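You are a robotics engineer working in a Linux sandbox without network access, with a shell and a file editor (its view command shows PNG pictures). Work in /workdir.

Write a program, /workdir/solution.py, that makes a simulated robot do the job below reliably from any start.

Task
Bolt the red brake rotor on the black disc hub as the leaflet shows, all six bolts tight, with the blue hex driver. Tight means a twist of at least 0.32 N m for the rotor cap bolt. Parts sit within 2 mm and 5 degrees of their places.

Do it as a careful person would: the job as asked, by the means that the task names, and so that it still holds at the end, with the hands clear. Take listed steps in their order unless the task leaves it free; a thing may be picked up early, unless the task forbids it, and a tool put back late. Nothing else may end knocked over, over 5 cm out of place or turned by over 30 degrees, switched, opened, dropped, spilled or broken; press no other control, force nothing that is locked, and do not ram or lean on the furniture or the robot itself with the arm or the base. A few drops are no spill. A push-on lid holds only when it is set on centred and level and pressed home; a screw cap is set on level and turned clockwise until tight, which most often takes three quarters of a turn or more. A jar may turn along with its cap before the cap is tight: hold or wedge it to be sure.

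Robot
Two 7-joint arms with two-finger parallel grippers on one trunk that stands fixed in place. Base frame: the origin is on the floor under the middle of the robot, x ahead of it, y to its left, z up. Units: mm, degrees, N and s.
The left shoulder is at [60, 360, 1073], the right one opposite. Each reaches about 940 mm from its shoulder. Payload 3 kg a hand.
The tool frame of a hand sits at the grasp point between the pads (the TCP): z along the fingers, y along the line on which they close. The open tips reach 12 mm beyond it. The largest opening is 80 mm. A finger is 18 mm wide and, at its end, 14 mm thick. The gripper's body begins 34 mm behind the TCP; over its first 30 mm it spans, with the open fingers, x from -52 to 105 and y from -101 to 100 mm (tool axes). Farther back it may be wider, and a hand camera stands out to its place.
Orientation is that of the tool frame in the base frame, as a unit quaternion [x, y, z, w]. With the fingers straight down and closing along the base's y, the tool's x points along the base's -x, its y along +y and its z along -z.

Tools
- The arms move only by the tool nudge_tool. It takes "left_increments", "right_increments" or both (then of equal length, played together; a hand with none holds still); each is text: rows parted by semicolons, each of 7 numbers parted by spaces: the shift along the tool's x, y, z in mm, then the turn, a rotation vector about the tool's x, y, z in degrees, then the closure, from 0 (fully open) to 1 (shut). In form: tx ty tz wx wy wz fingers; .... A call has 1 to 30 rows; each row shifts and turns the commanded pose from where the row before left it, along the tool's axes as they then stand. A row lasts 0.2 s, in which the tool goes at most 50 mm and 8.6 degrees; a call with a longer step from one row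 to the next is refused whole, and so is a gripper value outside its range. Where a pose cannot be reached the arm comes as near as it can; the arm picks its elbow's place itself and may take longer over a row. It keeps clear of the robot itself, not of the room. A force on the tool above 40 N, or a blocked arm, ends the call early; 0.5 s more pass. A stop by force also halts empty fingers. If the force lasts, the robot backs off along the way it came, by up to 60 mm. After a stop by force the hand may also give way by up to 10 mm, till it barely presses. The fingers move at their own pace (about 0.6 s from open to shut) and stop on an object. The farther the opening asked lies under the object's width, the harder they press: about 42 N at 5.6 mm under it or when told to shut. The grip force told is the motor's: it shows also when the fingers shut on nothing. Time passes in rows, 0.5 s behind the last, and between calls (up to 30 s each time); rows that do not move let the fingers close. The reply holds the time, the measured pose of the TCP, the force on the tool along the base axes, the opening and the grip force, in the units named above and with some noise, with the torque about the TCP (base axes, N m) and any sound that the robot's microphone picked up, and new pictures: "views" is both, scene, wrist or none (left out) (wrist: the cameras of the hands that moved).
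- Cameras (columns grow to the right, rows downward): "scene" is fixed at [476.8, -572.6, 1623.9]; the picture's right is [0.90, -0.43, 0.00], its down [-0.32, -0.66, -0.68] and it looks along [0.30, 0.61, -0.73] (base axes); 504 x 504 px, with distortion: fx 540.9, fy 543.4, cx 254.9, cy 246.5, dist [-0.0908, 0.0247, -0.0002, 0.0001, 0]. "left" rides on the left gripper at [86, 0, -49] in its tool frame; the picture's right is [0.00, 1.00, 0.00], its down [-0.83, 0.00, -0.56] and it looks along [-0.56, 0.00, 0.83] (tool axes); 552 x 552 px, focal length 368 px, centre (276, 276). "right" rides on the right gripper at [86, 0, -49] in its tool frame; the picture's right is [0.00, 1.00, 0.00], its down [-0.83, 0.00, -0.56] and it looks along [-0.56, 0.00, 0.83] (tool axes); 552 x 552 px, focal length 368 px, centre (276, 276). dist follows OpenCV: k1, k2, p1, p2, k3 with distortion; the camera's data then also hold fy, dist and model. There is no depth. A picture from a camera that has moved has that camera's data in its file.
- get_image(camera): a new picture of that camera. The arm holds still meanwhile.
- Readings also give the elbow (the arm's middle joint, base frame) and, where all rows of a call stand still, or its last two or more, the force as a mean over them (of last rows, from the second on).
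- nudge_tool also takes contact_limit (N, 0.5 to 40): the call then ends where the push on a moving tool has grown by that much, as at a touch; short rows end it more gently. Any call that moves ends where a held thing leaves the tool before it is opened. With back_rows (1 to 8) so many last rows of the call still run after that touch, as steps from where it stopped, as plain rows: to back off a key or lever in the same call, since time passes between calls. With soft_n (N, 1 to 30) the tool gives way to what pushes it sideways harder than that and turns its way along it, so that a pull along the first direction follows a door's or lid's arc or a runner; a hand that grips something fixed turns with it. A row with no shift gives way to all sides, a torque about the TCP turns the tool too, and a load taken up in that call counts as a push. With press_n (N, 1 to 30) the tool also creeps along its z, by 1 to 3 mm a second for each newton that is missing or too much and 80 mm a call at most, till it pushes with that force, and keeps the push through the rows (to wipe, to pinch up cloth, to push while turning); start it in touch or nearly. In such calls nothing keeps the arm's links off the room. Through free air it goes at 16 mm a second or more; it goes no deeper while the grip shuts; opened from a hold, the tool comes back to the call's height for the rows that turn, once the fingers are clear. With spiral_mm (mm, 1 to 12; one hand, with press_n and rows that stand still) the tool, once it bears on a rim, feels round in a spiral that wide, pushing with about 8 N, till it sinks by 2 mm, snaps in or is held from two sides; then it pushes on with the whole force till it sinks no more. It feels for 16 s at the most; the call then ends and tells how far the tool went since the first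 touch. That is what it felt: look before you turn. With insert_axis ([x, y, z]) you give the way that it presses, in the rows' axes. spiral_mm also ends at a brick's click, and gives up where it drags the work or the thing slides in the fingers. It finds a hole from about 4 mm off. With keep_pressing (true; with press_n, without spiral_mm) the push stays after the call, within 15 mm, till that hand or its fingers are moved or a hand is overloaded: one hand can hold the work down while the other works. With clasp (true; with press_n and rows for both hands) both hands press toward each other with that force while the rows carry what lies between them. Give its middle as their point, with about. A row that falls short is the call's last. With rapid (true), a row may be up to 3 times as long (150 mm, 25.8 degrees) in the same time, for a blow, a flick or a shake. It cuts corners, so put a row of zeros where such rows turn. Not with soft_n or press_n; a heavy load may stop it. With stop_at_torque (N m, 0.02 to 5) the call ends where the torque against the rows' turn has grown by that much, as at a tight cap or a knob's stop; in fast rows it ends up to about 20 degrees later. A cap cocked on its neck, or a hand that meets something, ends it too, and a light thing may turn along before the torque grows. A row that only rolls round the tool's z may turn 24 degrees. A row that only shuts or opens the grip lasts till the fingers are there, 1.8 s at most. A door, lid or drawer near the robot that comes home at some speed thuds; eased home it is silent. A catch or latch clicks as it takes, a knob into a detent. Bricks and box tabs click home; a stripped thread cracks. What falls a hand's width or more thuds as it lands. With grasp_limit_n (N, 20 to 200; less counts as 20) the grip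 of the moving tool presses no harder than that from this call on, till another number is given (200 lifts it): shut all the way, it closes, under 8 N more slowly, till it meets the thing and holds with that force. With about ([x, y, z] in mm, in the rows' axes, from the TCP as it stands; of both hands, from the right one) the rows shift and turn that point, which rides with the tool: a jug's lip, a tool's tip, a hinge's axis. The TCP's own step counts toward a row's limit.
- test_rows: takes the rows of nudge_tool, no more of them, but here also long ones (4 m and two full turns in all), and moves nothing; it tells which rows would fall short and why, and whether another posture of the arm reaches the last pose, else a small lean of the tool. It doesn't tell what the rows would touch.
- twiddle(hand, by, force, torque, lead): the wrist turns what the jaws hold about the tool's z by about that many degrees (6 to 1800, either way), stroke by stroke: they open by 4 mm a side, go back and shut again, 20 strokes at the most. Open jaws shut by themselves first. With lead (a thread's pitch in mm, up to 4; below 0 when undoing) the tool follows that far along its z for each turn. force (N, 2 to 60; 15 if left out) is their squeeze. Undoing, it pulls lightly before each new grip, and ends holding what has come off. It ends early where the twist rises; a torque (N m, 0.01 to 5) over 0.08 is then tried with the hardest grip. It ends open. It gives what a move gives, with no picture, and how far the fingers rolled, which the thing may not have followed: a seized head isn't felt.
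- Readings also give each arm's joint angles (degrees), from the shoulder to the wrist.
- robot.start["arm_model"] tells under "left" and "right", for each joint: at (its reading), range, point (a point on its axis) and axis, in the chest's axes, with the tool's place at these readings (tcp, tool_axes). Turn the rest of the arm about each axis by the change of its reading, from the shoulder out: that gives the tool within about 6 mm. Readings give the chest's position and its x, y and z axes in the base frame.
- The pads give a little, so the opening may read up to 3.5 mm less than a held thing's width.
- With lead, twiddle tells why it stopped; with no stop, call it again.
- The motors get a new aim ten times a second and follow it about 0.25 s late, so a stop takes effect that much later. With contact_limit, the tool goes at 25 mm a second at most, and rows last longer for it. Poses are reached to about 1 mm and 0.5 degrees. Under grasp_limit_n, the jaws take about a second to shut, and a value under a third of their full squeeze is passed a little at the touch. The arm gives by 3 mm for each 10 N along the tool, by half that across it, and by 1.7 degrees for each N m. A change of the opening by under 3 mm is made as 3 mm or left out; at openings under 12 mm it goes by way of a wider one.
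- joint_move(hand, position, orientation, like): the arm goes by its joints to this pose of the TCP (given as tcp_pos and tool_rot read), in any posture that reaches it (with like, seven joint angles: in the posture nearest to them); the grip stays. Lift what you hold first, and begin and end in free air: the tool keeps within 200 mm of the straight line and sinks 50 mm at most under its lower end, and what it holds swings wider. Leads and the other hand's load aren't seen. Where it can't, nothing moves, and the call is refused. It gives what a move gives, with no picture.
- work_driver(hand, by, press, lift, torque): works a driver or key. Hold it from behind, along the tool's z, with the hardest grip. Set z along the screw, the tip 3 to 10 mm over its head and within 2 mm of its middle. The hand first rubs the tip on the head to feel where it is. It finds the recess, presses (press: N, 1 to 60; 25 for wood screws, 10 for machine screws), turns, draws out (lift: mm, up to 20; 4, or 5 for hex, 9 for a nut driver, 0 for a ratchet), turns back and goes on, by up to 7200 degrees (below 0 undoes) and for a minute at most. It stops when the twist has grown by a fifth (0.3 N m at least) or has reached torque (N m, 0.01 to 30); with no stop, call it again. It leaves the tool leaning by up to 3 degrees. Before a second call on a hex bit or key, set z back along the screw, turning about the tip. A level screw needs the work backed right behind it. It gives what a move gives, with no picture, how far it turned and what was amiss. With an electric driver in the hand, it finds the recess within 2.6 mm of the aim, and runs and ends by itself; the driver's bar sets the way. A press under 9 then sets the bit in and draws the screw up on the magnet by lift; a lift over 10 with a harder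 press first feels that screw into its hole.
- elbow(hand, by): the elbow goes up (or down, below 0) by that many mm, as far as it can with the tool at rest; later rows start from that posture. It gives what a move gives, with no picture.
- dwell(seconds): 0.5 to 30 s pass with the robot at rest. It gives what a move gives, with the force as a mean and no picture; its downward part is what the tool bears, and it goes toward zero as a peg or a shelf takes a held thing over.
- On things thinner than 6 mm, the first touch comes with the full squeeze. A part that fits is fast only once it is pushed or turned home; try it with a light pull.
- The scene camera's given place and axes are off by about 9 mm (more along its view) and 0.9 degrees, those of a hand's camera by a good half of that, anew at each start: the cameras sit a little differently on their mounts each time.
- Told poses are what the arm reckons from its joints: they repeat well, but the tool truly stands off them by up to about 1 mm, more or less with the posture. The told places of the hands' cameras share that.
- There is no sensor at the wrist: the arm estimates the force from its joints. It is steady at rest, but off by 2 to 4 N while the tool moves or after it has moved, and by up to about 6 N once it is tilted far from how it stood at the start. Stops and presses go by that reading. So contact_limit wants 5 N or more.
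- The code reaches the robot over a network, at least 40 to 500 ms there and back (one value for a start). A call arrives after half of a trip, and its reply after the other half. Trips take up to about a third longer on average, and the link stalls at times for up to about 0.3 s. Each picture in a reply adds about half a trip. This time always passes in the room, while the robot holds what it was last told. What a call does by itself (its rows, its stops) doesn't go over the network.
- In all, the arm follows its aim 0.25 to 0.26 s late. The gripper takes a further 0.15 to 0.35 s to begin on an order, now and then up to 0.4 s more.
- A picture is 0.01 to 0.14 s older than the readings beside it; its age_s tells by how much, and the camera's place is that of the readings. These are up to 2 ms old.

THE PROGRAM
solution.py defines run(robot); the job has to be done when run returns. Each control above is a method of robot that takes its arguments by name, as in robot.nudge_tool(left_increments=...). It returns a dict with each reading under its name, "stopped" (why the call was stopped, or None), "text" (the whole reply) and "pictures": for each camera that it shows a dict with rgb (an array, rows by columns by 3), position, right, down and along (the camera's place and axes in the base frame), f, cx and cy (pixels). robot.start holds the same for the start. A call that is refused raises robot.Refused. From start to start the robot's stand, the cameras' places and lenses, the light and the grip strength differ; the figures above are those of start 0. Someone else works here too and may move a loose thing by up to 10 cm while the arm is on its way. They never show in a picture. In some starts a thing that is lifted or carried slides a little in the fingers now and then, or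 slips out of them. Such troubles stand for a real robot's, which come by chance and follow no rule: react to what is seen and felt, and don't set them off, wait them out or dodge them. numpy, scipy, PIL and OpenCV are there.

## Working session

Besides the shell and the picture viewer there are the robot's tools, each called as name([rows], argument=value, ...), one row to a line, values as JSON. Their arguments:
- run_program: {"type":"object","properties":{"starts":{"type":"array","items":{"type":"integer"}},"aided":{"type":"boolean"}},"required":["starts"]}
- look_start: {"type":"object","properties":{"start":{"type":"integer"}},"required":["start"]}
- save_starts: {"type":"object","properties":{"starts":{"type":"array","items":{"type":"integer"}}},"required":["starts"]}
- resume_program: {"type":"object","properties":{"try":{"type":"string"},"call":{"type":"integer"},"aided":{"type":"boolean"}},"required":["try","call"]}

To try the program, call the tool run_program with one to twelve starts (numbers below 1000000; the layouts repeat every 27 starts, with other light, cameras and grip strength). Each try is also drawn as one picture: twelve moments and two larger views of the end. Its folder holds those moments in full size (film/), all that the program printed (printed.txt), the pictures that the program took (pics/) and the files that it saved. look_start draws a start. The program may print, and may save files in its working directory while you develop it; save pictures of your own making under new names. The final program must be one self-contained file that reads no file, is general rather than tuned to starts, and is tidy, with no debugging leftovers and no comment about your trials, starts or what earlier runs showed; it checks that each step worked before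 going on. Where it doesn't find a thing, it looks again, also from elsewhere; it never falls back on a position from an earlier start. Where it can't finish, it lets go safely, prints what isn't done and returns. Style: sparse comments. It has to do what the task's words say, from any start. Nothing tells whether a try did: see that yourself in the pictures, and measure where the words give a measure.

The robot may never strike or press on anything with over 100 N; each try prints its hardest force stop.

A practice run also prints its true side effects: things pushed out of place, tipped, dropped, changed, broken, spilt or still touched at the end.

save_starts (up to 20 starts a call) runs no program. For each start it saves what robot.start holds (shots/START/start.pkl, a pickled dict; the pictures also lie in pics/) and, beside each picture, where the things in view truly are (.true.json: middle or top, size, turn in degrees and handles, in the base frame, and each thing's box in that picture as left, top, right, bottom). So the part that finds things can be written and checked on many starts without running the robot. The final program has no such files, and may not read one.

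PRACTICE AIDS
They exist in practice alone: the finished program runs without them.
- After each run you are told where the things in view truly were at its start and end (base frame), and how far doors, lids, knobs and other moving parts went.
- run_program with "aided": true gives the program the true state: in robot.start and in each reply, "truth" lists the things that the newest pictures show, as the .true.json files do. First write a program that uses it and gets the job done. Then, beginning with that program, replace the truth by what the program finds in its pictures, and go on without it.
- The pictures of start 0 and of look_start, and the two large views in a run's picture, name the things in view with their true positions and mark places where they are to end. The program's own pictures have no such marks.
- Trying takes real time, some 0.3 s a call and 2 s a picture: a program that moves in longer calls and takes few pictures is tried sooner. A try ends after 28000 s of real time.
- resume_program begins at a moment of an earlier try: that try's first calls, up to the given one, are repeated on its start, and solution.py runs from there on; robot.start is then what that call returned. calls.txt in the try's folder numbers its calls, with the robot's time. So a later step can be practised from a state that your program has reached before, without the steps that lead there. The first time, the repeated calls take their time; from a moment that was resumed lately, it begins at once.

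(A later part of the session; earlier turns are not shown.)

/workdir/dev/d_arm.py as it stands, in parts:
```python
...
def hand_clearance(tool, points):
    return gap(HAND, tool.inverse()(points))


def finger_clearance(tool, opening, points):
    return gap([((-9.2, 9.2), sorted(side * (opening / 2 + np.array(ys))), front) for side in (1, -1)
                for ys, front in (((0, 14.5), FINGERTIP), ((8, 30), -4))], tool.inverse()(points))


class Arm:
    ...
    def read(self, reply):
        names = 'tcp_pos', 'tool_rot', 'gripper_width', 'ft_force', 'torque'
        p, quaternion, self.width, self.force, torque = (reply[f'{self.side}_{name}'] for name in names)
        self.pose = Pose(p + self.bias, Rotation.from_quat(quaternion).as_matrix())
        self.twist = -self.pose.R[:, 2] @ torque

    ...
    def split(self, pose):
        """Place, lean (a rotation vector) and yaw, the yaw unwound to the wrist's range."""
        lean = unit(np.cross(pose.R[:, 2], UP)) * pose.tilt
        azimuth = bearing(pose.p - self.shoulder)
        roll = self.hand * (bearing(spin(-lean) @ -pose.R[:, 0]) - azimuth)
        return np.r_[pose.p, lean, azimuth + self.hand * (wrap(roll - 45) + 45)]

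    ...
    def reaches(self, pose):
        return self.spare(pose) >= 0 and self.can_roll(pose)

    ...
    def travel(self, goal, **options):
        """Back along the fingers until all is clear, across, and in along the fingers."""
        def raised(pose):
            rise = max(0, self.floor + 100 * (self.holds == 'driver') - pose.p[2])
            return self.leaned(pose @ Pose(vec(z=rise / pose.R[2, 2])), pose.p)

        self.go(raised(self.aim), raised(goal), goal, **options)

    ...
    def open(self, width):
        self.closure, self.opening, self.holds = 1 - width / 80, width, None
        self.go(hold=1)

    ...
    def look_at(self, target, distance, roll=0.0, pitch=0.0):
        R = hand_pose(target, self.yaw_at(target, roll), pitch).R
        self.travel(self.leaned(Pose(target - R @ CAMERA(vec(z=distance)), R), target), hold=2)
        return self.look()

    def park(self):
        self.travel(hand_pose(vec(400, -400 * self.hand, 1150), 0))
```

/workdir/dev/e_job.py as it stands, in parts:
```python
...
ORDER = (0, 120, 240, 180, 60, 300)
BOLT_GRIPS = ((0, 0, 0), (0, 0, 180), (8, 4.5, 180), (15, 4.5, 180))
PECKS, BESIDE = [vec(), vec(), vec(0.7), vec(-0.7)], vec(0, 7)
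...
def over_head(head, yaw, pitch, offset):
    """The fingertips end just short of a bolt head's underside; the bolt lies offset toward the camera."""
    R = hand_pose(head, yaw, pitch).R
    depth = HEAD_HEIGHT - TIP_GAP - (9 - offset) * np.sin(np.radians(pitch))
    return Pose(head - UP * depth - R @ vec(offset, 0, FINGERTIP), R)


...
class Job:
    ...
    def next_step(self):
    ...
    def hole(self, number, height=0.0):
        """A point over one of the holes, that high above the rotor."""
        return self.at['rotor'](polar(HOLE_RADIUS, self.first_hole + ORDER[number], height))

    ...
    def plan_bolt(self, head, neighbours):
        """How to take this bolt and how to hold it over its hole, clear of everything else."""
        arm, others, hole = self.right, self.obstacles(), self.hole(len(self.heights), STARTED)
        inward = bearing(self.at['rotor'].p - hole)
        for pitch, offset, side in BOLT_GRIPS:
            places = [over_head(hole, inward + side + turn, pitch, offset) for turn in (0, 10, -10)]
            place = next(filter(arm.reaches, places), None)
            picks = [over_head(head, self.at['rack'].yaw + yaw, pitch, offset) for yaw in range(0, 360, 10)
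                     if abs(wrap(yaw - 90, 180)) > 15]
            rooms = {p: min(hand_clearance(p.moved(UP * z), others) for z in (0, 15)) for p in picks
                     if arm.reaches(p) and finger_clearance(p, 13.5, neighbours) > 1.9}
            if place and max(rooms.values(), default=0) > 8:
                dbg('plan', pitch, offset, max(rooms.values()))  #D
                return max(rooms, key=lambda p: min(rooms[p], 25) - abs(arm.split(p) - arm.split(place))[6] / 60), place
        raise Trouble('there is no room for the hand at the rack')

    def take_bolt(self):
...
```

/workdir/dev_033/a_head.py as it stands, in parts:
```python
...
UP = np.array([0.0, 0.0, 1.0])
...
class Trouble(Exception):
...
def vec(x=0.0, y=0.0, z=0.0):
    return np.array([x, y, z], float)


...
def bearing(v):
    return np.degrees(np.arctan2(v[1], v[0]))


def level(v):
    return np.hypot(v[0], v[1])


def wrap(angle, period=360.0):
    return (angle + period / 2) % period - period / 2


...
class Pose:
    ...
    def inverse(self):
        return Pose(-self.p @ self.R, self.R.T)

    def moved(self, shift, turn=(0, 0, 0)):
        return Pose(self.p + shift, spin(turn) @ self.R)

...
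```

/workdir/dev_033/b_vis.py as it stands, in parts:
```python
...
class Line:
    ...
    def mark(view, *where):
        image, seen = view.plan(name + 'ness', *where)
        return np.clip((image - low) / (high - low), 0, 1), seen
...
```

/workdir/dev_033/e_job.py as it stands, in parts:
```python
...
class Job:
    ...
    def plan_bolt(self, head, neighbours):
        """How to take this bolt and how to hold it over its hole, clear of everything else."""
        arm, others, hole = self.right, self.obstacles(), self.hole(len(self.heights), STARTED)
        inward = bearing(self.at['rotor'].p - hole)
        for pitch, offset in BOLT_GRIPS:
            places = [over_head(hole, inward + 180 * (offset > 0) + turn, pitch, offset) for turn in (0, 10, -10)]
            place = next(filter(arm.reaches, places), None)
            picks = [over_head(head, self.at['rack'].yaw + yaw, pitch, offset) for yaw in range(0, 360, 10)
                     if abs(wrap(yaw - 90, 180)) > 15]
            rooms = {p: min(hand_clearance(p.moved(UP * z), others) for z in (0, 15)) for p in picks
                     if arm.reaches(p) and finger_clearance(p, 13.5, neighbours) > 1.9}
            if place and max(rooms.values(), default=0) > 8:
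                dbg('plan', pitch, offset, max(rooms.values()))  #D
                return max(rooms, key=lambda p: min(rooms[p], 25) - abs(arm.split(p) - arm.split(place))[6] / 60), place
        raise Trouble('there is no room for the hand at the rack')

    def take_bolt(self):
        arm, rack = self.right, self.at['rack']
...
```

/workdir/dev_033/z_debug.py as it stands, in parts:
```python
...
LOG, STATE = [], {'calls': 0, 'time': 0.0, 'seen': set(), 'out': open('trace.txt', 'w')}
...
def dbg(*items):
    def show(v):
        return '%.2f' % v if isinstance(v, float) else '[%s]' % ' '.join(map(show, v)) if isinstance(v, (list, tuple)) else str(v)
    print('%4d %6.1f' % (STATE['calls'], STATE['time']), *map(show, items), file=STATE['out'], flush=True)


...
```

View /workdir/v/a.png

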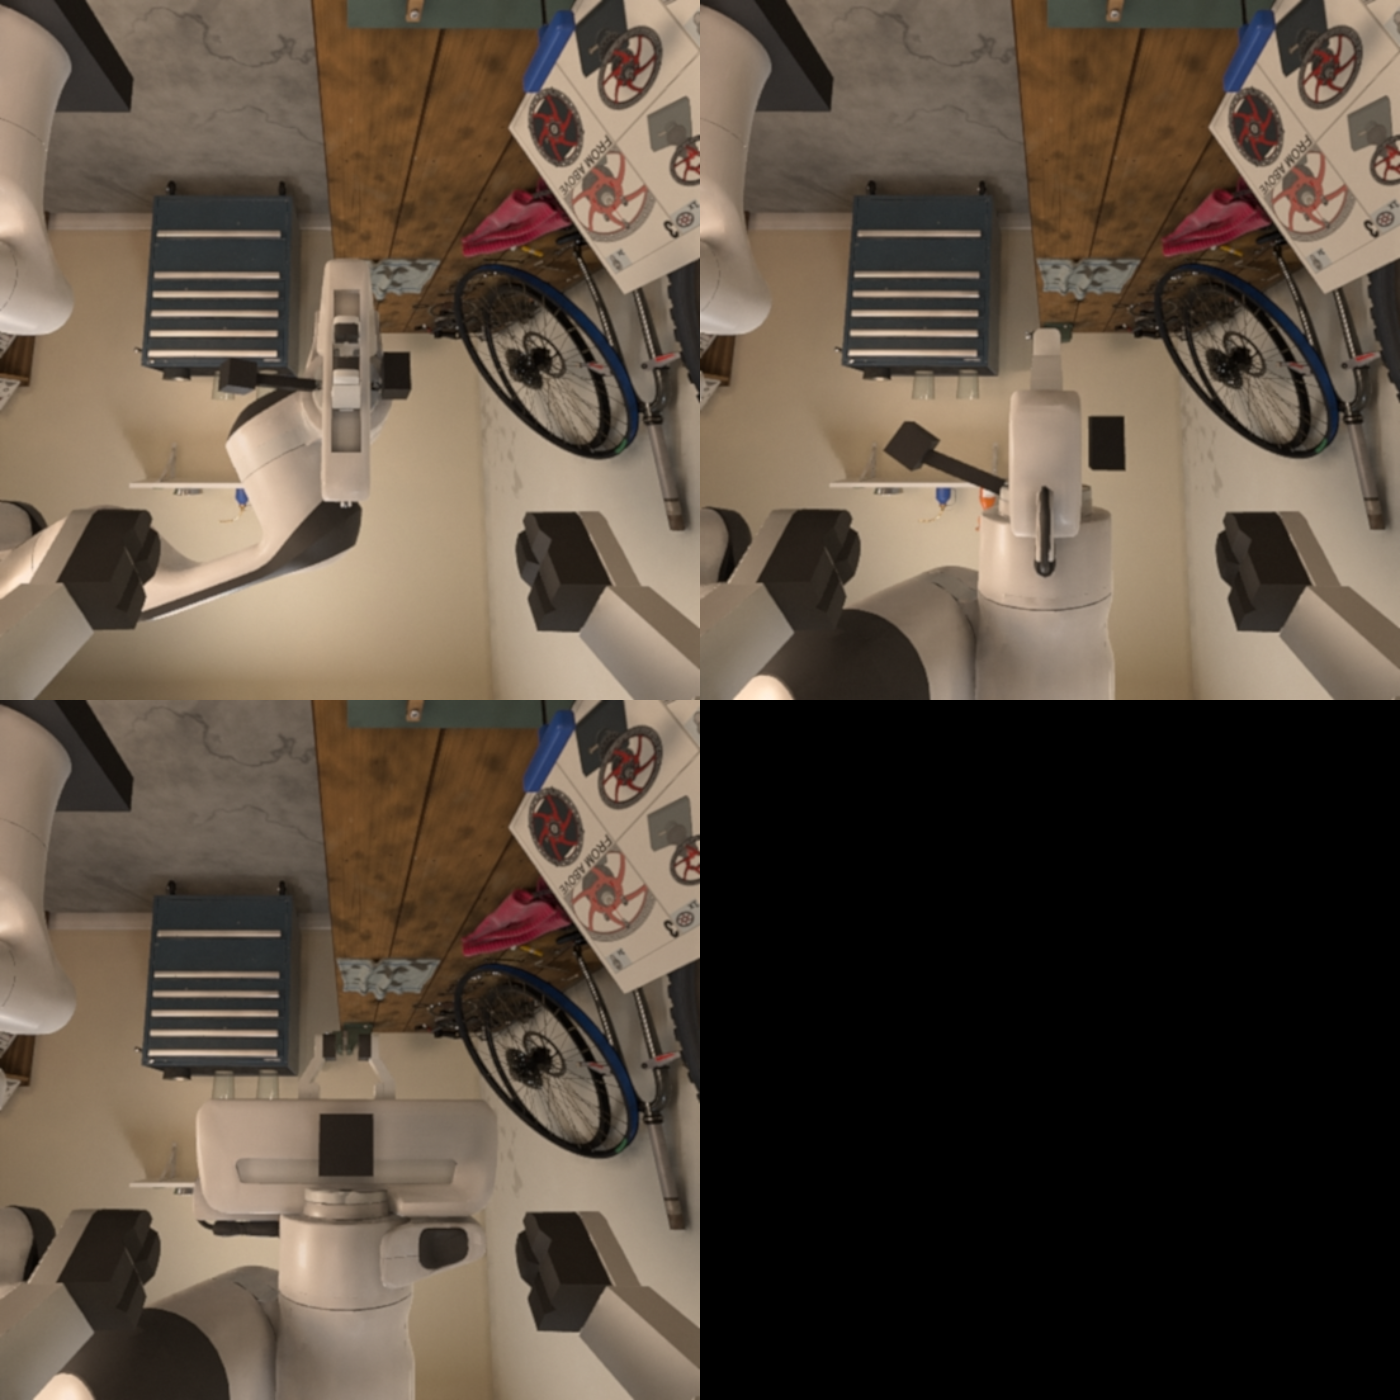

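```bash
cd /workdir; python3 - <<'E'
p='dev/e_job.py'; s=open(p).read()
s=s.replace("BOLT_GRIPS = ((0, 0, 0), (0, 0, 180), (8, 4.5, 180), (15, 4.5, 180))","BOLT_GRIPS = ((0, 0), (8, 3.5), (15, 4))")
a=s.index("        for pitch, offset, side in BOLT_GRIPS:"); b=s.index("        raise Trouble('there is no room for the hand at the rack')")
s=s[:a]+'''        for pitch, offset in BOLT_GRIPS:
            turns = (180, 170, 190) + (0, 10, -10) * (pitch == 0)
            places = {over_head(hole, inward + turn, pitch, offset): abs(wrap(turn, 180)) for turn in turns}
            picks = [over_head(head, self.at['rack'].yaw + yaw, pitch, offset) for yaw in range(0, 360, 10)
                     if abs(wrap(yaw - 90, 180)) > 15]
            rooms = {p: min(hand_clearance(p.moved(UP * z), others) for z in (0, 15)) for p in picks
                     if arm.reaches(p) and finger_clearance(p, 13.5, neighbours) > 1.9}
            plans = {(pick, place): min(room, 22) - abs(arm.split(pick) - arm.split(place))[6] / 40 - skew / 3
                     for pick, room in rooms.items() if room > 8 for place, skew in places.items() if arm.reaches(place)}
            if plans:
                dbg('plan', pitch, offset, max(rooms.values()), *max(plans, key=plans.get))  #D
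                return max(plans, key=plans.get)
'''+s[b:]
open(p,'w').write(s)
E
cat > dev/drop1.py <<'E'


import random
def drop_run(robot):
    job = Job(robot); arm = job.right
    while not job.mounted:
        s = job.next_step(); s(); mark(job, s.__name__)
    def sweep():
        mid = (job.at['rack'].p + job.at['hub'].p) / 2; mid[2] = job.board
        for shift, roll in ((vec(), -20), (vec(), 50), (vec(30, 90), 110), (vec(30, 90), -10), (vec(0, -110), 10), (vec(60, 0), 170)):
            arm.look_at(mid + shift, 300, roll)
    for k in range(6):
        job.take_bolt()
        mark(job, 'take_bolt')
        goal = Pose(job.hole(k) + UP * 18 - job.place.R @ job.bolt.p, job.place.R)
        rows, send, aim = [], arm.send, arm.aim
        arm.send = lambda r, **o: rows.extend(r)
        arm.travel(goal, mm=30)
        del arm.send
        at = random.randrange(0, len(rows))
        arm.holds, arm.closure = None, 1 - 13.5 / 80
        rows = rows[:at + 3]
        text = '; '.join(' '.join(f'{v:.4f}' for v in (*row, 1.0 if i < at - 1 else 1 - 20 / 80)) for i, row in enumerate(rows))
        arm.read(robot.nudge_tool(right_increments=text)); arm.aim = arm.pose
        dbg('dropped', at, len(rows), arm.pose)
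        if k in (2, 5):
            arm.open(80); sweep()
            mark(job, 'swept')
    found = {str(t['centre']): t for l in LOG[-6:] for t in l['truth'] if 'bolt' in t['name']}
    for t in found.values():
        dbg('LIES', t['centre'], t['yaw'], t['tilt'], 'r', level(t['centre'] - job.at['hub'].p), 'rack', job.at['rack'].inverse()(t['centre']))
        if t['centre'][2] > 700:
            out = bearing(t['centre'] - job.at['hub'].p)
            for turn in (-25, 25):
                roll = wrap(out + 180 + turn - bearing(t['centre'] - arm.shoulder) - 45) + 45
                try:
                    arm.look_at(np.array(t['centre'], float), 220, float(np.clip(roll, -100, 190)))
                except Trouble as e:
                    dbg('no look', e)
    mark(job, 'end')
    arm.park()
_run = drop_run
E
./build.sh dev/drop1.py
```

```text
1331 solution.py
```

run_program(starts=[140,141,142,143,144,145,146,147], aided=true)

```text
start 140: the program crashed; ended at 86 s after 49 calls; force stops 0; side effects: none; picture: runs/037_start140/film.png
truly, at the start (base frame, mm): red brake rotor middle [760.0, 190.0, 838.0], turned -70.0 degrees; rotor cap bolt middle [690.0, -80.0, 825.0], turned -90.0 degrees; rotor cap bolt middle [690.0, -108.0, 825.0], turned -90.0 degrees; rotor cap bolt middle [690.0, -136.0, 825.0], turned -90.0 degrees; rotor cap bolt middle [690.0, -164.0, 825.0], turned -90.0 degrees; rotor cap bolt middle [690.0, -192.0, 825.0], turned -90.0 degrees; rotor cap bolt middle [690.0, -220.0, 825.0], turned -90.0 degrees; black disc hub middle [785.0, 20.0, 877.0], turned -90.0 degrees; rotor job board middle [740.0, 20.0, 824.0], turned -90.0 degrees; blue hex driver middle [800.0, -170.0, 871.0], turned -90.0 degrees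; green star driver middle [730.0, 479.0, 806.0], turned -90.0 degrees
truly, at the end (base frame, mm): red brake rotor middle [760.0, 190.0, 838.0], turned -70.0 degrees; black disc hub middle [759.0, 18.0, 877.0], turned -87.0 degrees; rotor job board middle [740.0, 20.0, 824.0], turned -90.0 degrees; blue hex driver middle [800.0, -170.0, 871.0], turned -90.0 degrees; rotor leaflet middle [960.0, -230.0, 933.0], turned -90.0 degrees; slotted brake rotor middle [1125.0, 75.0, 801.0], turned -80.0 degrees
Traceback (most recent call last):
  File "solution.py", line 838, in carry_hub
    raise Trouble('the hub does not hang on the fingers')
<run_path>.Trouble: the hub does not hang on the fingers

During handling of the above exception, another exception occurred:

Traceback (most recent call last):
  File "solution.py", line 1289, in run
    _run(Spy(robot))
    ~~~~^^^^^^^^^^^^
  File "solution.py", line 1296, in drop_run
    s = job.next_step(); s(); mark(job, s.__name__)
                         ~^^
  File "solution.py", line 812, in move_hub
    self.carry_hub(hub, [corner, place])
    ~~~~~~~~~~~~~~^^^^^^^^^^^^^^^^^^^^^^
  File "solution.py", line 843, in carry_hub
    self.set_hub_down(Pose([*arm.aim.p[:2], grip.p[2]], grip.R), ahead)
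    ~~~~~~~~~~~~~~~~~^^^^^^^^^^^^^^^^^^^^^^^^^^^^^^^^^^^^^^^^^^^^^^^^^^
  File "solution.py", line 859, in set_hub_down
    raise Trouble('the fingers do not come free of the hub')
<run_path>.Trouble: the fingers do not come free of the hub

start 141: the program crashed; ended at 255 s after 153 calls; force stops 1, the hardest at 40 N; side effects: none; picture: runs/037_start141/film.png
truly, at the start (base frame, mm): red brake rotor middle [760.0, 240.0, 838.0], turned -70.0 degrees; rotor cap bolt middle [690.0, -30.0, 825.0], turned -90.0 degrees; rotor cap bolt middle [690.0, -58.0, 825.0], turned -90.0 degrees; rotor cap bolt middle [690.0, -86.0, 825.0], turned -90.0 degrees; rotor cap bolt middle [690.0, -114.0, 825.0], turned -90.0 degrees; rotor cap bolt middle [690.0, -142.0, 825.0], turned -90.0 degrees; rotor cap bolt middle [690.0, -170.0, 825.0], turned -90.0 degrees; blue hex driver middle [800.0, -120.0, 871.0], turned -90.0 degrees; rotor job board middle [740.0, 70.0, 824.0], turned -90.0 degrees; black disc hub middle [785.0, 70.0, 877.0], turned -90.0 degrees; green star driver middle [730.0, 529.0, 806.0], turned -90.0 degrees
truly, at the end (base frame, mm): red brake rotor middle [655.0, 99.0, 931.0], turned -89.0 degrees; rotor cap bolt middle [690.0, -30.0, 825.0], turned -90.0 degrees; rotor cap bolt middle [690.0, -58.0, 825.0], turned -90.0 degrees; rotor cap bolt middle [691.0, -86.0, 825.0], turned -90.0 degrees; rotor cap bolt middle [733.0, -107.0, 815.0], turned -88.0 degrees; rotor cap bolt middle [689.0, -142.0, 825.0], turned -90.0 degrees; rotor cap bolt middle [690.0, -170.0, 825.0], turned -90.0 degrees; blue hex driver middle [800.0, -120.0, 871.0], turned -90.0 degrees; black disc hub middle [655.0, 99.0, 877.0],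 turned -89.0 degrees; rotor job board middle [740.0, 70.0, 824.0], turned -90.0 degrees; rotor leaflet middle [960.0, -180.0, 933.0], turned -90.0 degrees
Traceback (most recent call last):
  File "solution.py", line 1289, in run
    _run(Spy(robot))
    ~~~~^^^^^^^^^^^^
  File "solution.py", line 1302, in drop_run
    job.take_bolt()
    ~~~~~~~~~~~~~^^
  File "solution.py", line 952, in take_bolt
    pick, self.place = self.plan_bolt(head, neighbours)
                       ~~~~~~~~~~~~~~^^^^^^^^^^^^^^^^^^
  File "solution.py", line 945, in plan_bolt
    raise Trouble('there is no room for the hand at the rack')
<run_path>.Trouble: there is no room for the hand at the rack

start 142: the program crashed; ended at 219 s after 115 calls; force stops 0; side effects: none; picture: runs/037_start142/film.png
truly, at the start (base frame, mm): red brake rotor middle [660.0, 190.0, 838.0], turned -70.0 degrees; rotor cap bolt middle [590.0, -136.0, 825.0], turned -90.0 degrees; rotor cap bolt middle [590.0, -164.0, 825.0], turned -90.0 degrees; rotor cap bolt middle [590.0, -192.0, 825.0], turned -90.0 degrees; rotor cap bolt middle [590.0, -220.0, 825.0], turned -90.0 degrees; blue hex driver middle [700.0, -170.0, 871.0], turned -90.0 degrees; black disc hub middle [685.0, 20.0, 877.0], turned -90.0 degrees; rotor job board middle [640.0, 20.0, 824.0], turned -90.0 degrees; rotor leaflet middle [860.0, -230.0, 933.0], turned -90.0 degrees; green star driver middle [630.0, 479.0, 806.0], turned -90.0 degrees
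truly, at the end (base frame, mm): red brake rotor middle [685.0, 20.0, 931.0], turned -90.0 degrees; rotor cap bolt middle [590.0, -80.0, 825.0], turned -90.0 degrees; rotor cap bolt middle [590.0, -108.0, 825.0], turned -90.0 degrees; rotor cap bolt middle [590.0, -136.0, 825.0], turned -90.0 degrees; rotor cap bolt middle [634.0, -53.0, 815.0], turned -48.0 degrees; rotor cap bolt middle [578.0, -191.0, 815.0], turned -91.0 degrees; rotor cap bolt middle [634.0, -126.0, 815.0], turned -57.0 degrees; blue hex driver middle [700.0, -170.0, 871.0], turned -90.0 degrees; black disc hub middle [685.0, 20.0, 877.0], turned -90.0 degrees; rotor leaflet middle [860.0, -230.0, 933.0], turned -90.0 degrees; rotor job board middle [640.0, 20.0, 824.0], turned -90.0 degrees; slotted brake rotor middle [1025.0, 75.0, 801.0], turned -80.0 degrees; wavy brake rotor middle [1084.0, -251.0, 1172.0], turned -88.0 degrees; green star driver middle [630.0, 479.0, 806.0], turned -90.0 degrees; mountain bike wheel middle [1113.0, -251.0, 1165.0], turned -88.0 degrees; mountain bike axle middle [1129.0, -250.0, 1160.0], turned to -0.0 degrees (shut 0.0, open 360.0)
truly, parts that move: mountain bike axle turns from 0 (shut) to 360 (open) degrees: -0 at the start, -0 to -0 on the way, -0 at the end
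Traceback (most recent call last):
  File "solution.py", line 1289, in run
    _run(Spy(robot))
    ~~~~^^^^^^^^^^^^
  File "solution.py", line 1316, in drop_run
    arm.open(80); sweep()
                  ~~~~~^^
  File "solution.py", line 1300, in sweep
    arm.look_at(mid + shift, 300, roll)
    ~~~~~~~~~~~^^^^^^^^^^^^^^^^^^^^^^^^
  File "solution.py", line 615, in look_at
    return self.look()
           ~~~~~~~~~^^
  File "solution.py", line 1243, in look
    key = str((t['name'], t['centre'], t['yaw'], t['tilt']))
                                       ~^^^^^^^
KeyError: 'yaw'

start 143: the program crashed; ended at 115 s after 67 calls; force stops 0; side effects: red rotor is still touched; picture: runs/037_start143/film.png
truly, at the start (base frame, mm): red brake rotor middle [710.0, 190.0, 838.0], turned -70.0 degrees; rotor cap bolt middle [640.0, -80.0, 825.0], turned -90.0 degrees; rotor cap bolt middle [640.0, -108.0, 825.0], turned -90.0 degrees; rotor cap bolt middle [640.0, -136.0, 825.0], turned -90.0 degrees; rotor cap bolt middle [640.0, -164.0, 825.0], turned -90.0 degrees; rotor cap bolt middle [640.0, -192.0, 825.0], turned -90.0 degrees; rotor cap bolt middle [640.0, -220.0, 825.0], turned -90.0 degrees; blue hex driver middle [750.0, -170.0, 871.0], turned -90.0 degrees; green star driver middle [680.0, 479.0, 806.0], turned -90.0 degrees; rotor leaflet middle [910.0, -230.0, 933.0], turned -90.0 degrees; black disc hub middle [735.0, 20.0, 877.0], turned -90.0 degrees; rotor job board middle [690.0, 20.0, 824.0], turned -90.0 degrees
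truly, at the end (base frame, mm): red brake rotor middle [706.0, 190.0, 841.0], turned -69.0 degrees; rotor cap bolt middle [640.0, -80.0, 825.0], turned -90.0 degrees; rotor cap bolt middle [640.0, -108.0, 825.0], turned -90.0 degrees; rotor cap bolt middle [640.0, -136.0, 825.0], turned -90.0 degrees; rotor cap bolt middle [640.0, -164.0, 825.0], turned -90.0 degrees; rotor cap bolt middle [640.0, -192.0, 825.0], turned -90.0 degrees; rotor cap bolt middle [640.0, -220.0, 825.0], turned -90.0 degrees; black disc hub middle [698.0, 40.0, 877.0], turned -90.0 degrees; rotor job board middle [690.0, 20.0, 824.0], turned -90.0 degrees; blue hex driver middle [750.0, -170.0, 871.0], turned -90.0 degrees
Traceback (most recent call last):
  File "solution.py", line 1289, in run
    _run(Spy(robot))
    ~~~~^^^^^^^^^^^^
  File "solution.py", line 1296, in drop_run
    s = job.next_step(); s(); mark(job, s.__name__)
                         ~^^
  File "solution.py", line 893, in mount_rotor
    held = self.take_rotor(seat)
  File "solution.py", line 880, in take_rotor
    arm.shut('rotor')
    ~~~~~~~~^^^^^^^^^
  File "solution.py", line 596, in shut
    self.go(hold=1)
    ~~~~~~~^^^^^^^^
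  File "solution.py", line 548, in go
    if self.send(rows, **options):
       ~~~~~~~~~^^^^^^^^^^^^^^^^^
  File "solution.py", line 1229, in send
    return _send(self, rows, **options)
  File "solution.py", line 530, in send
    raise Trouble(f'the {lost} is not in the fingers')
<run_path>.Trouble: the rotor is not in the fingers

start 144: the program crashed; ended at 69 s after 46 calls; force stops 0; side effects: none; picture: runs/037_start144/film.png
truly, at the start (base frame, mm): red brake rotor middle [710.0, 140.0, 838.0], turned -70.0 degrees; rotor cap bolt middle [640.0, -130.0, 825.0], turned -90.0 degrees; rotor cap bolt middle [640.0, -158.0, 825.0], turned -90.0 degrees; rotor cap bolt middle [640.0, -186.0, 825.0], turned -90.0 degrees; rotor cap bolt middle [640.0, -214.0, 825.0], turned -90.0 degrees; rotor cap bolt middle [640.0, -242.0, 825.0], turned -90.0 degrees; rotor cap bolt middle [640.0, -270.0, 825.0], turned -90.0 degrees; blue hex driver middle [750.0, -220.0, 871.0], turned -90.0 degrees; black disc hub middle [735.0, -30.0, 877.0], turned -90.0 degrees; rotor job board middle [690.0, -30.0, 824.0], turned -90.0 degrees; rotor leaflet middle [910.0, -280.0, 933.0], turned -90.0 degrees
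truly, at the end (base frame, mm): red brake rotor middle [677.0, 136.0, 836.0], turned -70.0 degrees; rotor cap bolt middle [640.0, -130.0, 825.0], turned -90.0 degrees; rotor cap bolt middle [640.0, -158.0, 825.0], turned -90.0 degrees; rotor cap bolt middle [640.0, -186.0, 825.0], turned -90.0 degrees; rotor cap bolt middle [640.0, -214.0, 825.0], turned -90.0 degrees; rotor cap bolt middle [640.0, -242.0, 825.0], turned -90.0 degrees; rotor cap bolt middle [640.0, -270.0, 825.0], turned -90.0 degrees; black disc hub middle [735.0, -30.0, 877.0], turned -90.0 degrees; rotor job board middle [690.0, -30.0, 824.0], turned -90.0 degrees; green star driver middle [680.0, 429.0, 806.0], turned -90.0 degrees; blue hex driver middle [750.0, -220.0, 871.0], turned -90.0 degrees
Traceback (most recent call last):
  File "solution.py", line 1289, in run
    _run(Spy(robot))
    ~~~~^^^^^^^^^^^^
  File "solution.py", line 1296, in drop_run
    s = job.next_step(); s(); mark(job, s.__name__)
                         ~^^
  File "solution.py", line 894, in mount_rotor
    arm.travel((seat @ held.inverse()).moved(UP * 30), mm=25, degrees=5, hold=2)
    ~~~~~~~~~~^^^^^^^^^^^^^^^^^^^^^^^^^^^^^^^^^^^^^^^^^^^^^^^^^^^^^^^^^^^^^^^^^^
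  File "solution.py", line 558, in travel
    self.go(raised(self.aim), raised(goal), goal, **options)
    ~~~~~~~^^^^^^^^^^^^^^^^^^^^^^^^^^^^^^^^^^^^^^^^^^^^^^^^^
  File "solution.py", line 548, in go
    if self.send(rows, **options):
       ~~~~~~~~~^^^^^^^^^^^^^^^^^
  File "solution.py", line 1229, in send
    return _send(self, rows, **options)
  File "solution.py", line 530, in send
    raise Trouble(f'the {lost} is not in the fingers')
<run_path>.Trouble: the rotor is not in the fingers

start 145: the program crashed; ended at 300 s after 158 calls; force stops 0; side effects: disc bolt on the floor; disc bolt is still touched; picture: runs/037_start145/film.png
truly, at the start (base frame, mm): red brake rotor middle [810.0, 140.0, 838.0], turned -70.0 degrees; rotor cap bolt middle [740.0, -130.0, 825.0], turned -90.0 degrees; rotor cap bolt middle [740.0, -158.0, 825.0], turned -90.0 degrees; rotor cap bolt middle [740.0, -186.0, 825.0], turned -90.0 degrees; rotor cap bolt middle [740.0, -214.0, 825.0], turned -90.0 degrees; rotor cap bolt middle [740.0, -242.0, 825.0], turned -90.0 degrees; rotor cap bolt middle [740.0, -270.0, 825.0], turned -90.0 degrees; blue hex driver middle [850.0, -220.0, 871.0], turned -90.0 degrees; black disc hub middle [835.0, -30.0, 877.0], turned -90.0 degrees; rotor job board middle [790.0, -30.0, 824.0], turned -90.0 degrees
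truly, at the end (base frame, mm): red brake rotor middle [711.0, 1.0, 931.0], turned -90.0 degrees; rotor cap bolt middle [740.0, -130.0, 825.0], turned -90.0 degrees; rotor cap bolt middle [735.0, -135.0, 834.0], turned -96.0 degrees; rotor cap bolt middle [144.0, 535.0, 6.0], turned -17.0 degrees; rotor cap bolt middle [730.0, -7.0, 935.0], turned -6.0 degrees; rotor cap bolt middle [720.0, -106.0, 815.0], turned -37.0 degrees; rotor job board middle [790.0, -30.0, 824.0], turned -90.0 degrees; black disc hub middle [712.0, 1.0, 877.0], turned -90.0 degrees; blue hex driver middle [850.0, -220.0, 871.0], turned -90.0 degrees; rotor leaflet middle [1010.0, -280.0, 933.0], turned -90.0 degrees
Traceback (most recent call last):
  File "solution.py", line 1289, in run
    _run(Spy(robot))
    ~~~~^^^^^^^^^^^^
  File "solution.py", line 1302, in drop_run
    job.take_bolt()
    ~~~~~~~~~~~~~^^
  File "solution.py", line 961, in take_bolt
    raise Trouble('the rack was not felt where it was seen')
<run_path>.Trouble: the rack was not felt where it was seen

start 146: the program crashed; ended at 297 s after 155 calls; force stops 0; side effects: none; picture: runs/037_start146/film.png
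truly, at the start (base frame, mm): red brake rotor middle [760.0, 190.0, 838.0], turned -70.0 degrees; rotor cap bolt middle [690.0, -80.0, 825.0], turned -90.0 degrees; rotor cap bolt middle [690.0, -108.0, 825.0], turned -90.0 degrees; rotor cap bolt middle [690.0, -136.0, 825.0], turned -90.0 degrees; rotor cap bolt middle [690.0, -164.0, 825.0], turned -90.0 degrees; rotor cap bolt middle [690.0, -192.0, 825.0], turned -90.0 degrees; rotor cap bolt middle [690.0, -220.0, 825.0], turned -90.0 degrees; blue hex driver middle [800.0, -170.0, 871.0], turned -90.0 degrees; black disc hub middle [785.0, 20.0, 877.0], turned -90.0 degrees; rotor job board middle [740.0, 20.0, 824.0], turned -90.0 degrees
truly, at the end (base frame, mm): red brake rotor middle [659.0, 53.0, 931.0], turned -90.0 degrees; rotor cap bolt middle [690.0, -80.0, 825.0], turned -90.0 degrees; rotor cap bolt middle [664.0, -106.0, 812.0], turned -98.0 degrees; rotor cap bolt middle [669.0, 22.0, 835.0], turned -114.0 degrees; rotor cap bolt middle [690.0, -203.0, 830.0], turned -50.0 degrees; rotor cap bolt middle [667.0, -133.0, 812.0], turned -50.0 degrees; rotor cap bolt middle [675.0, -85.0, 815.0], turned 75.0 degrees; blue hex driver middle [800.0, -170.0, 871.0], turned -90.0 degrees; rotor job board middle [740.0, 20.0, 824.0], turned -90.0 degrees; black disc hub middle [658.0, 53.0, 877.0], turned -90.0 degrees; rotor leaflet middle [960.0, -230.0, 933.0], turned -90.0 degrees
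Traceback (most recent call last):
  File "solution.py", line 1289, in run
    _run(Spy(robot))
    ~~~~^^^^^^^^^^^^
  File "solution.py", line 1302, in drop_run
    job.take_bolt()
    ~~~~~~~~~~~~~^^
  File "solution.py", line 952, in take_bolt
    pick, self.place = self.plan_bolt(head, neighbours)
                       ~~~~~~~~~~~~~~^^^^^^^^^^^^^^^^^^
  File "solution.py", line 945, in plan_bolt
    raise Trouble('there is no room for the hand at the rack')
<run_path>.Trouble: there is no room for the hand at the rack

start 147: the program crashed; ended at 175 s after 95 calls; force stops 0; side effects: disc bolt is still touched; picture: runs/037_start147/film.png
truly, at the start (base frame, mm): red brake rotor middle [660.0, 190.0, 838.0], turned -70.0 degrees; rotor cap bolt middle [590.0, -80.0, 825.0], turned -90.0 degrees; rotor cap bolt middle [590.0, -108.0, 825.0], turned -90.0 degrees; rotor cap bolt middle [590.0, -136.0, 825.0], turned -90.0 degrees; rotor cap bolt middle [590.0, -164.0, 825.0], turned -90.0 degrees; rotor cap bolt middle [590.0, -192.0, 825.0], turned -90.0 degrees; rotor cap bolt middle [590.0, -220.0, 825.0], turned -90.0 degrees; blue hex driver middle [700.0, -170.0, 871.0], turned -90.0 degrees; black disc hub middle [685.0, 20.0, 877.0], turned -90.0 degrees; green star driver middle [630.0, 479.0, 806.0], turned -90.0 degrees; rotor job board middle [640.0, 20.0, 824.0], turned -90.0 degrees; rotor leaflet middle [860.0, -230.0, 933.0], turned -90.0 degrees
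truly, at the end (base frame, mm): red brake rotor middle [685.0, 20.0, 931.0], turned -90.0 degrees; rotor cap bolt middle [590.0, -80.0, 825.0], turned -90.0 degrees; rotor cap bolt middle [590.0, -108.0, 825.0], turned -90.0 degrees; rotor cap bolt middle [590.0, -136.0, 825.0], turned -90.0 degrees; rotor cap bolt middle [590.0, -164.0, 825.0], turned -90.0 degrees; rotor cap bolt middle [591.0, -184.0, 831.0], turned -26.0 degrees; rotor cap bolt middle [617.0, -159.0, 815.0], turned -68.0 degrees; blue hex driver middle [700.0, -170.0, 871.0], turned -90.0 degrees; rotor job board middle [640.0, 20.0, 824.0], turned -90.0 degrees; black disc hub middle [685.0, 20.0, 877.0], turned -90.0 degrees; rotor leaflet middle [860.0, -230.0, 933.0], turned -90.0 degrees; green star driver middle [630.0, 479.0, 806.0], turned -90.0 degrees
Traceback (most recent call last):
  File "solution.py", line 1289, in run
    _run(Spy(robot))
    ~~~~^^^^^^^^^^^^
  File "solution.py", line 1302, in drop_run
    job.take_bolt()
    ~~~~~~~~~~~~~^^
  File "solution.py", line 961, in take_bolt
    raise Trouble('the rack was not felt where it was seen')
<run_path>.Trouble: the rack was not felt where it was seen
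```

```bash
cd /workdir; for d in runs/037_*; do echo == $d; grep -E "LIES|no look" $d/trace.txt | cut -c13-150; grep dropped $d/trace.txt | awk '{printf "%s ", $4}'; echo; done
```

```text
== runs/037_start140

== runs/037_start141
2 4 5 1 2 
== runs/037_start142
7 2 10 
== runs/037_start143

== runs/037_start144

== runs/037_start145
11 14 15 6 10 
== runs/037_start146
14 7 5 10 0 
== runs/037_start147
7 2 
```

```bash
cd /workdir; for s in 141 142 145 146 147; do echo == $s; grep -E "TRUE rotor cap|dropped" runs/037_start$s/trace.txt | cut -c13-110; done; for k in "140 33 50" "143 60 68" "144 39 47"; do set -- $k; echo == $1; awk -v a=$2 -v b=$3 '$1>=a && $1<=b' runs/037_start$1/trace.txt | grep -v "seen rack" | cut -c1-190; done
```

```text
== 141
dropped 2 5 <689.18 -169.23 977.94 y-170.24 t0.11>
dropped 4 7 <686.76 -90.90 978.37 y-154.82 t0.36>
dropped 5 8 <673.63 -46.77 978.81 y-146.76 t0.26>
        TRUE rotor cap bolt [733.00 -107.00 815.00] -88.00 180 [809.00 822.00]
dropped 1 4 <690.92 -86.98 953.55 y-60.51 t0.00>
dropped 2 5 <690.86 -58.96 977.75 y-70.21 t0.11>
== 142
dropped 7 10 <634.75 -110.25 979.82 y-131.48 t0.23>
        TRUE rotor cap bolt [634.00 -126.00 815.00] -57.00 0 [809.00 822.00]
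dropped 2 5 <587.78 -192.54 979.65 y-170.36 t0.26>
        TRUE rotor cap bolt [578.00 -191.00 815.00] -91.00 180 [809.00 822.00]
dropped 10 13 <651.42 -6.77 978.52 y-108.30 t0.57>
        TRUE rotor cap bolt [634.00 -53.00 815.00] -48.00 0 [809.00 822.00]
== 145
dropped 11 14 <713.09 -45.31 979.72 y-100.87 t0.36>
        TRUE rotor cap bolt [720.00 -106.00 815.00] -37.00 0 [809.00 822.00]
dropped 14 16 <732.34 11.10 958.54 y-93.49 t0.23>
        TRUE rotor cap bolt [729.00 -8.00 935.00] -3.00 82 [929.00 941.00]
dropped 15 16 <693.31 13.61 958.50 y-93.24 t0.16>
        TRUE rotor cap bolt [144.00 535.00 6.00] -17.00 180 [0.00 13.00]
dropped 6 9 <727.07 -81.29 978.82 y-76.76 t0.23>
        TRUE rotor cap bolt [735.00 -136.00 833.00] -96.00 0 [827.00 840.00]
dropped 10 11 <729.68 -9.49 958.30 y-93.24 t0.26>
        TRUE rotor cap bolt [730.00 -7.00 935.00] -5.00 83 [929.00 941.00]
== 146
dropped 14 16 <655.36 34.00 957.09 y-93.08 t0.47>
        TRUE rotor cap bolt [675.00 -85.00 815.00] 76.00 180 [809.00 822.00]
dropped 7 10 <683.96 -62.48 979.59 y-131.48 t0.26>
        TRUE rotor cap bolt [667.00 -133.00 812.00] -50.00 75 [805.00 820.00]
        TRUE rotor cap bolt [675.00 -85.00 815.00] 75.00 180 [809.00 822.00]
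dropped 5 8 <675.18 -100.14 979.05 y-155.99 t0.11>
        TRUE rotor cap bolt [690.00 -203.00 830.00] -50.00 75 [824.00 837.00]
dropped 10 13 <659.12 76.95 978.83 y-93.73 t0.00>
dropped 0 3 <689.50 -105.91 929.18 y-70.21 t0.00>
== 147
dropped 7 10 <638.09 -112.24 979.33 y-131.33 t0.36>
        TRUE rotor cap bolt [617.00 -159.00 815.00] -68.00 0 [809.00 822.00]
dropped 2 5 <589.85 -192.82 979.88 y-170.13 t0.11>
        TRUE rotor cap bolt [591.00 -184.00 830.00] -49.00 75 [824.00 837.00]
== 140
  33   52.5     look 13 e [0.29 0.61 0.33] [-0.1   0.04 -0.02] bias [-0.54 -0.69 -0.02]
  33   52.5 hub <784.49 20.59 930.53 y-29.91 t0.00> 0.98 0.58
  33   52.5 hub <784.49 20.59 930.53 y-29.91 t0.00>
  33   52.5 ===== survey
  33   52.5 place [655.49  50.59 930.53] 6.07
  34   53.9     r go 1 <770.86 2.11 1018.78 y-122.35 t7.85> e [-0.15  0.2  -0.14] f [0.90 0.30 -0.80] tw -0.06 w 79.90 g 0.10  
  35   56.5     r go 10 <743.46 -1.29 930.98 y-152.10 t39.97> e [-0.07 -0.35 -0.5 ] f [1.90 0.90 -1.80] tw -0.04 w 79.90 g 0.10  
  36   56.5     look 14 e [ 0.   -0.31 -0.11] [-0.1  -0.08  0.1 ] bias [-0.5  -0.67  0.17]
  36   56.5 seen hub <785.16 21.60 930.53 y-29.91 t0.00> 0.51 moved [0.67 1.01 0.  ] tried 0
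  37   61.1     r go 16 <771.00 13.33 897.37 y-152.09 t40.08> e [0. 0. 0.] f [0.10 0.80 -1.50] tw -0.16 w 79.90 g 0.10 stopped in row 16 (right hand): the force on the tool changed by as muc
  38   62.0     r go 1 <770.00 13.13 897.37 y-152.10 t39.97> e [ 0.19 -0.41  0.37] f [1.10 1.80 -2.30] tw -0.12 w 79.90 g 0.10  
  39   63.0     r go 2 <770.10 13.03 897.37 y-152.10 t39.97> e [ 0.29 -0.51  0.37] f [0.90 1.70 -2.30] tw -0.12 w 79.90 g 0.10  
  40   64.3     r go 3 <769.70 13.93 896.47 y-152.44 t40.09> e [-0.11  0.39 -0.53] f [1.00 1.00 -1.60] tw -0.09 w 79.90 g 0.10  
  41   65.5     r go 3 <769.80 13.93 896.47 y-152.44 t40.09> e [-0.01  0.39 -0.53] f [1.10 1.30 -1.60] tw -0.08 w 79.90 g 0.00  
  42   66.8     r go 1 <769.50 14.13 896.47 y-152.15 t40.00> e [-0.31  0.59 -0.53] f [1.30 0.60 -1.80] tw -0.08 w 38.40 g 0.00  
  43   71.0     r go 18 <774.10 15.23 917.77 y-151.94 t39.39> e [ 1.63  0.3  -7.23] f [0.40 0.40 -22.30] tw -0.09 w 43.90 g 27.50  
  43   71.0 borne 20.50 43.90
  44   76.8     r go 23 <752.60 5.53 906.87 y-151.79 t40.27> e [0. 0. 0.] f [-2.90 -0.20 -5.10] tw 0.13 w 38.40 g 1.70 stopped in row 23 (right hand): the held thing left the tool; the comma
  45   78.6     r go 6 <745.50 5.43 898.77 y-152.06 t40.29> e [-2.18  3.52  2.77] f [-6.60 4.50 -5.00] tw 0.17 w 39.10 g 3.60  
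  46   79.8     r go 3 <746.10 4.63 897.87 y-152.06 t40.29> e [-1.58  2.72  1.87] f [-8.00 5.50 -4.20] tw 0.04 w 39.40 g 4.20  
  47   81.0     r go 3 <746.20 4.33 897.17 y-151.83 t40.30> e [-1.48  2.42  1.17] f [-9.20 6.50 -3.50] tw 0.08 w 39.40 g 4.10  
  48   82.9     r go 1 <746.40 3.83 897.57 y-152.21 t40.37> e [-0.54  0.71  0.98] f [0.70 0.00 -1.00] tw -0.14 w 79.90 g 0.10  
  49   86.0     r go 12 <724.60 -15.27 927.47 y-152.85 t39.40> e [ 2.52 -3.72 -3.  ] f [2.00 1.40 -3.00] tw -0.19 w 79.90 g 0.00  
== 143
  60  105.8     l go 10 <682.85 62.74 1016.08 y123.54 t7.75> e [0.49 0.21 0.15] f [0.40 -0.50 1.10] tw -0.12 w 79.90 g 0.10  
  61  105.8     look 19 e [-1.42 -4.14  0.5 ] [0.   0.12 0.15] bias [ 4.29 -2.34 -7.14]
  61  105.8 hub <697.95 39.44 926.34 y-28.64 t0.00> 0.46 0.49
  61  105.8 hub <697.95 39.44 926.34 y-28.64 t0.00>
  61  105.8 grip <-68.09 -20.82 2.00 y107.00 t0.00> 7.86
  62  107.5     l go 1 <681.89 60.56 1016.46 y123.69 t7.85> e [0.24 0.11 0.27] f [0.40 -0.50 1.20] tw -0.12 w 28.60 g 0.00  
  63  110.0     l go 9 <639.19 179.76 867.26 y98.51 t0.23> e [-0.35  0.06 -0.2 ] f [0.90 -1.70 0.70] tw -0.14 w 28.60 g 0.10  
  64  110.0     look 20 e [-4.02 -2.05 -0.62] [ 0.09  0.12 -0.06] bias [ 2.46 -3.4  -7.35]
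  64  110.0 seen rotor <707.59 194.26 835.46 y-8.57 t0.00> 0.69 moved [-2.35  3.87  0.  ] tried 1
  65  112.6     l go 8 <636.86 183.80 838.35 y98.51 t0.23> e [-0.29 -0.01  0.89] f [0.30 0.00 0.50] tw -0.18 w 28.60 g 0.30  
  66  113.8     l go 1 <636.86 183.50 837.55 y98.51 t0.16> e [-0.29 -0.31  0.09] f [0.20 -0.30 1.20] tw -0.16 w 0.00 g 19.00  
  67  114.6     l go 1 <636.86 183.50 837.55 y98.51 t0.16> e [-0.29 -0.31  0.09] f [0.00 -0.30 1.20] tw -0.16 w 0.00 g 19.60  
== 144
  39   58.9     l go 1 <724.88 -10.72 1019.16 y120.08 t7.91> e [0.42 0.22 0.  ] f [-1.50 0.00 1.60] tw -0.07 w 28.40 g 0.20  
  40   61.2     l go 9 <638.78 131.08 869.46 y97.13 t0.34> e [-0.19  0.37 -0.29] f [-0.30 -1.40 2.20] tw -0.10 w 28.40 g 0.10  
  41   61.2     look 16 e [-0.3   0.51 -0.29] [ 0.19 -0.25  0.1 ] bias [-0.48 -0.65 -0.04]
  41   61.2 seen rotor <710.63 140.99 837.75 y-9.75 t0.00> 0.68 moved [0.99 1.58 0.  ] tried 0
  42   63.5     l go 8 <640.32 131.65 840.46 y97.22 t0.16> e [ 0.33 -0.35  0.71] f [-0.30 0.50 1.70] tw 0.19 w 28.40 g 0.00  
  43   64.9     l go 1 <640.22 131.75 840.46 y97.22 t0.16> e [ 0.23 -0.25  0.71] f [-0.10 0.30 1.80] tw 0.17 w 17.70 g 42.70  
  44   65.7     l go 1 <640.22 131.75 840.46 y97.22 t0.16> e [ 0.23 -0.25  0.71] f [-0.20 0.10 1.90] tw 0.17 w 17.60 g 42.70  
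  45   67.2     l go 5 <640.12 131.75 860.36 y97.22 t0.26> e [ 0.13 -0.25  0.61] f [-1.20 -0.40 -2.10] tw -0.09 w 17.60 g 42.70  
  46   69.0     l go 14 <644.02 111.95 979.06 y94.46 t0.32> e [0. 0. 0.] f [-1.20 1.80 0.40] tw -0.14 w 0.00 g 30.40 stopped in row 6 (left hand): the held thing left the tool; the commanded
```

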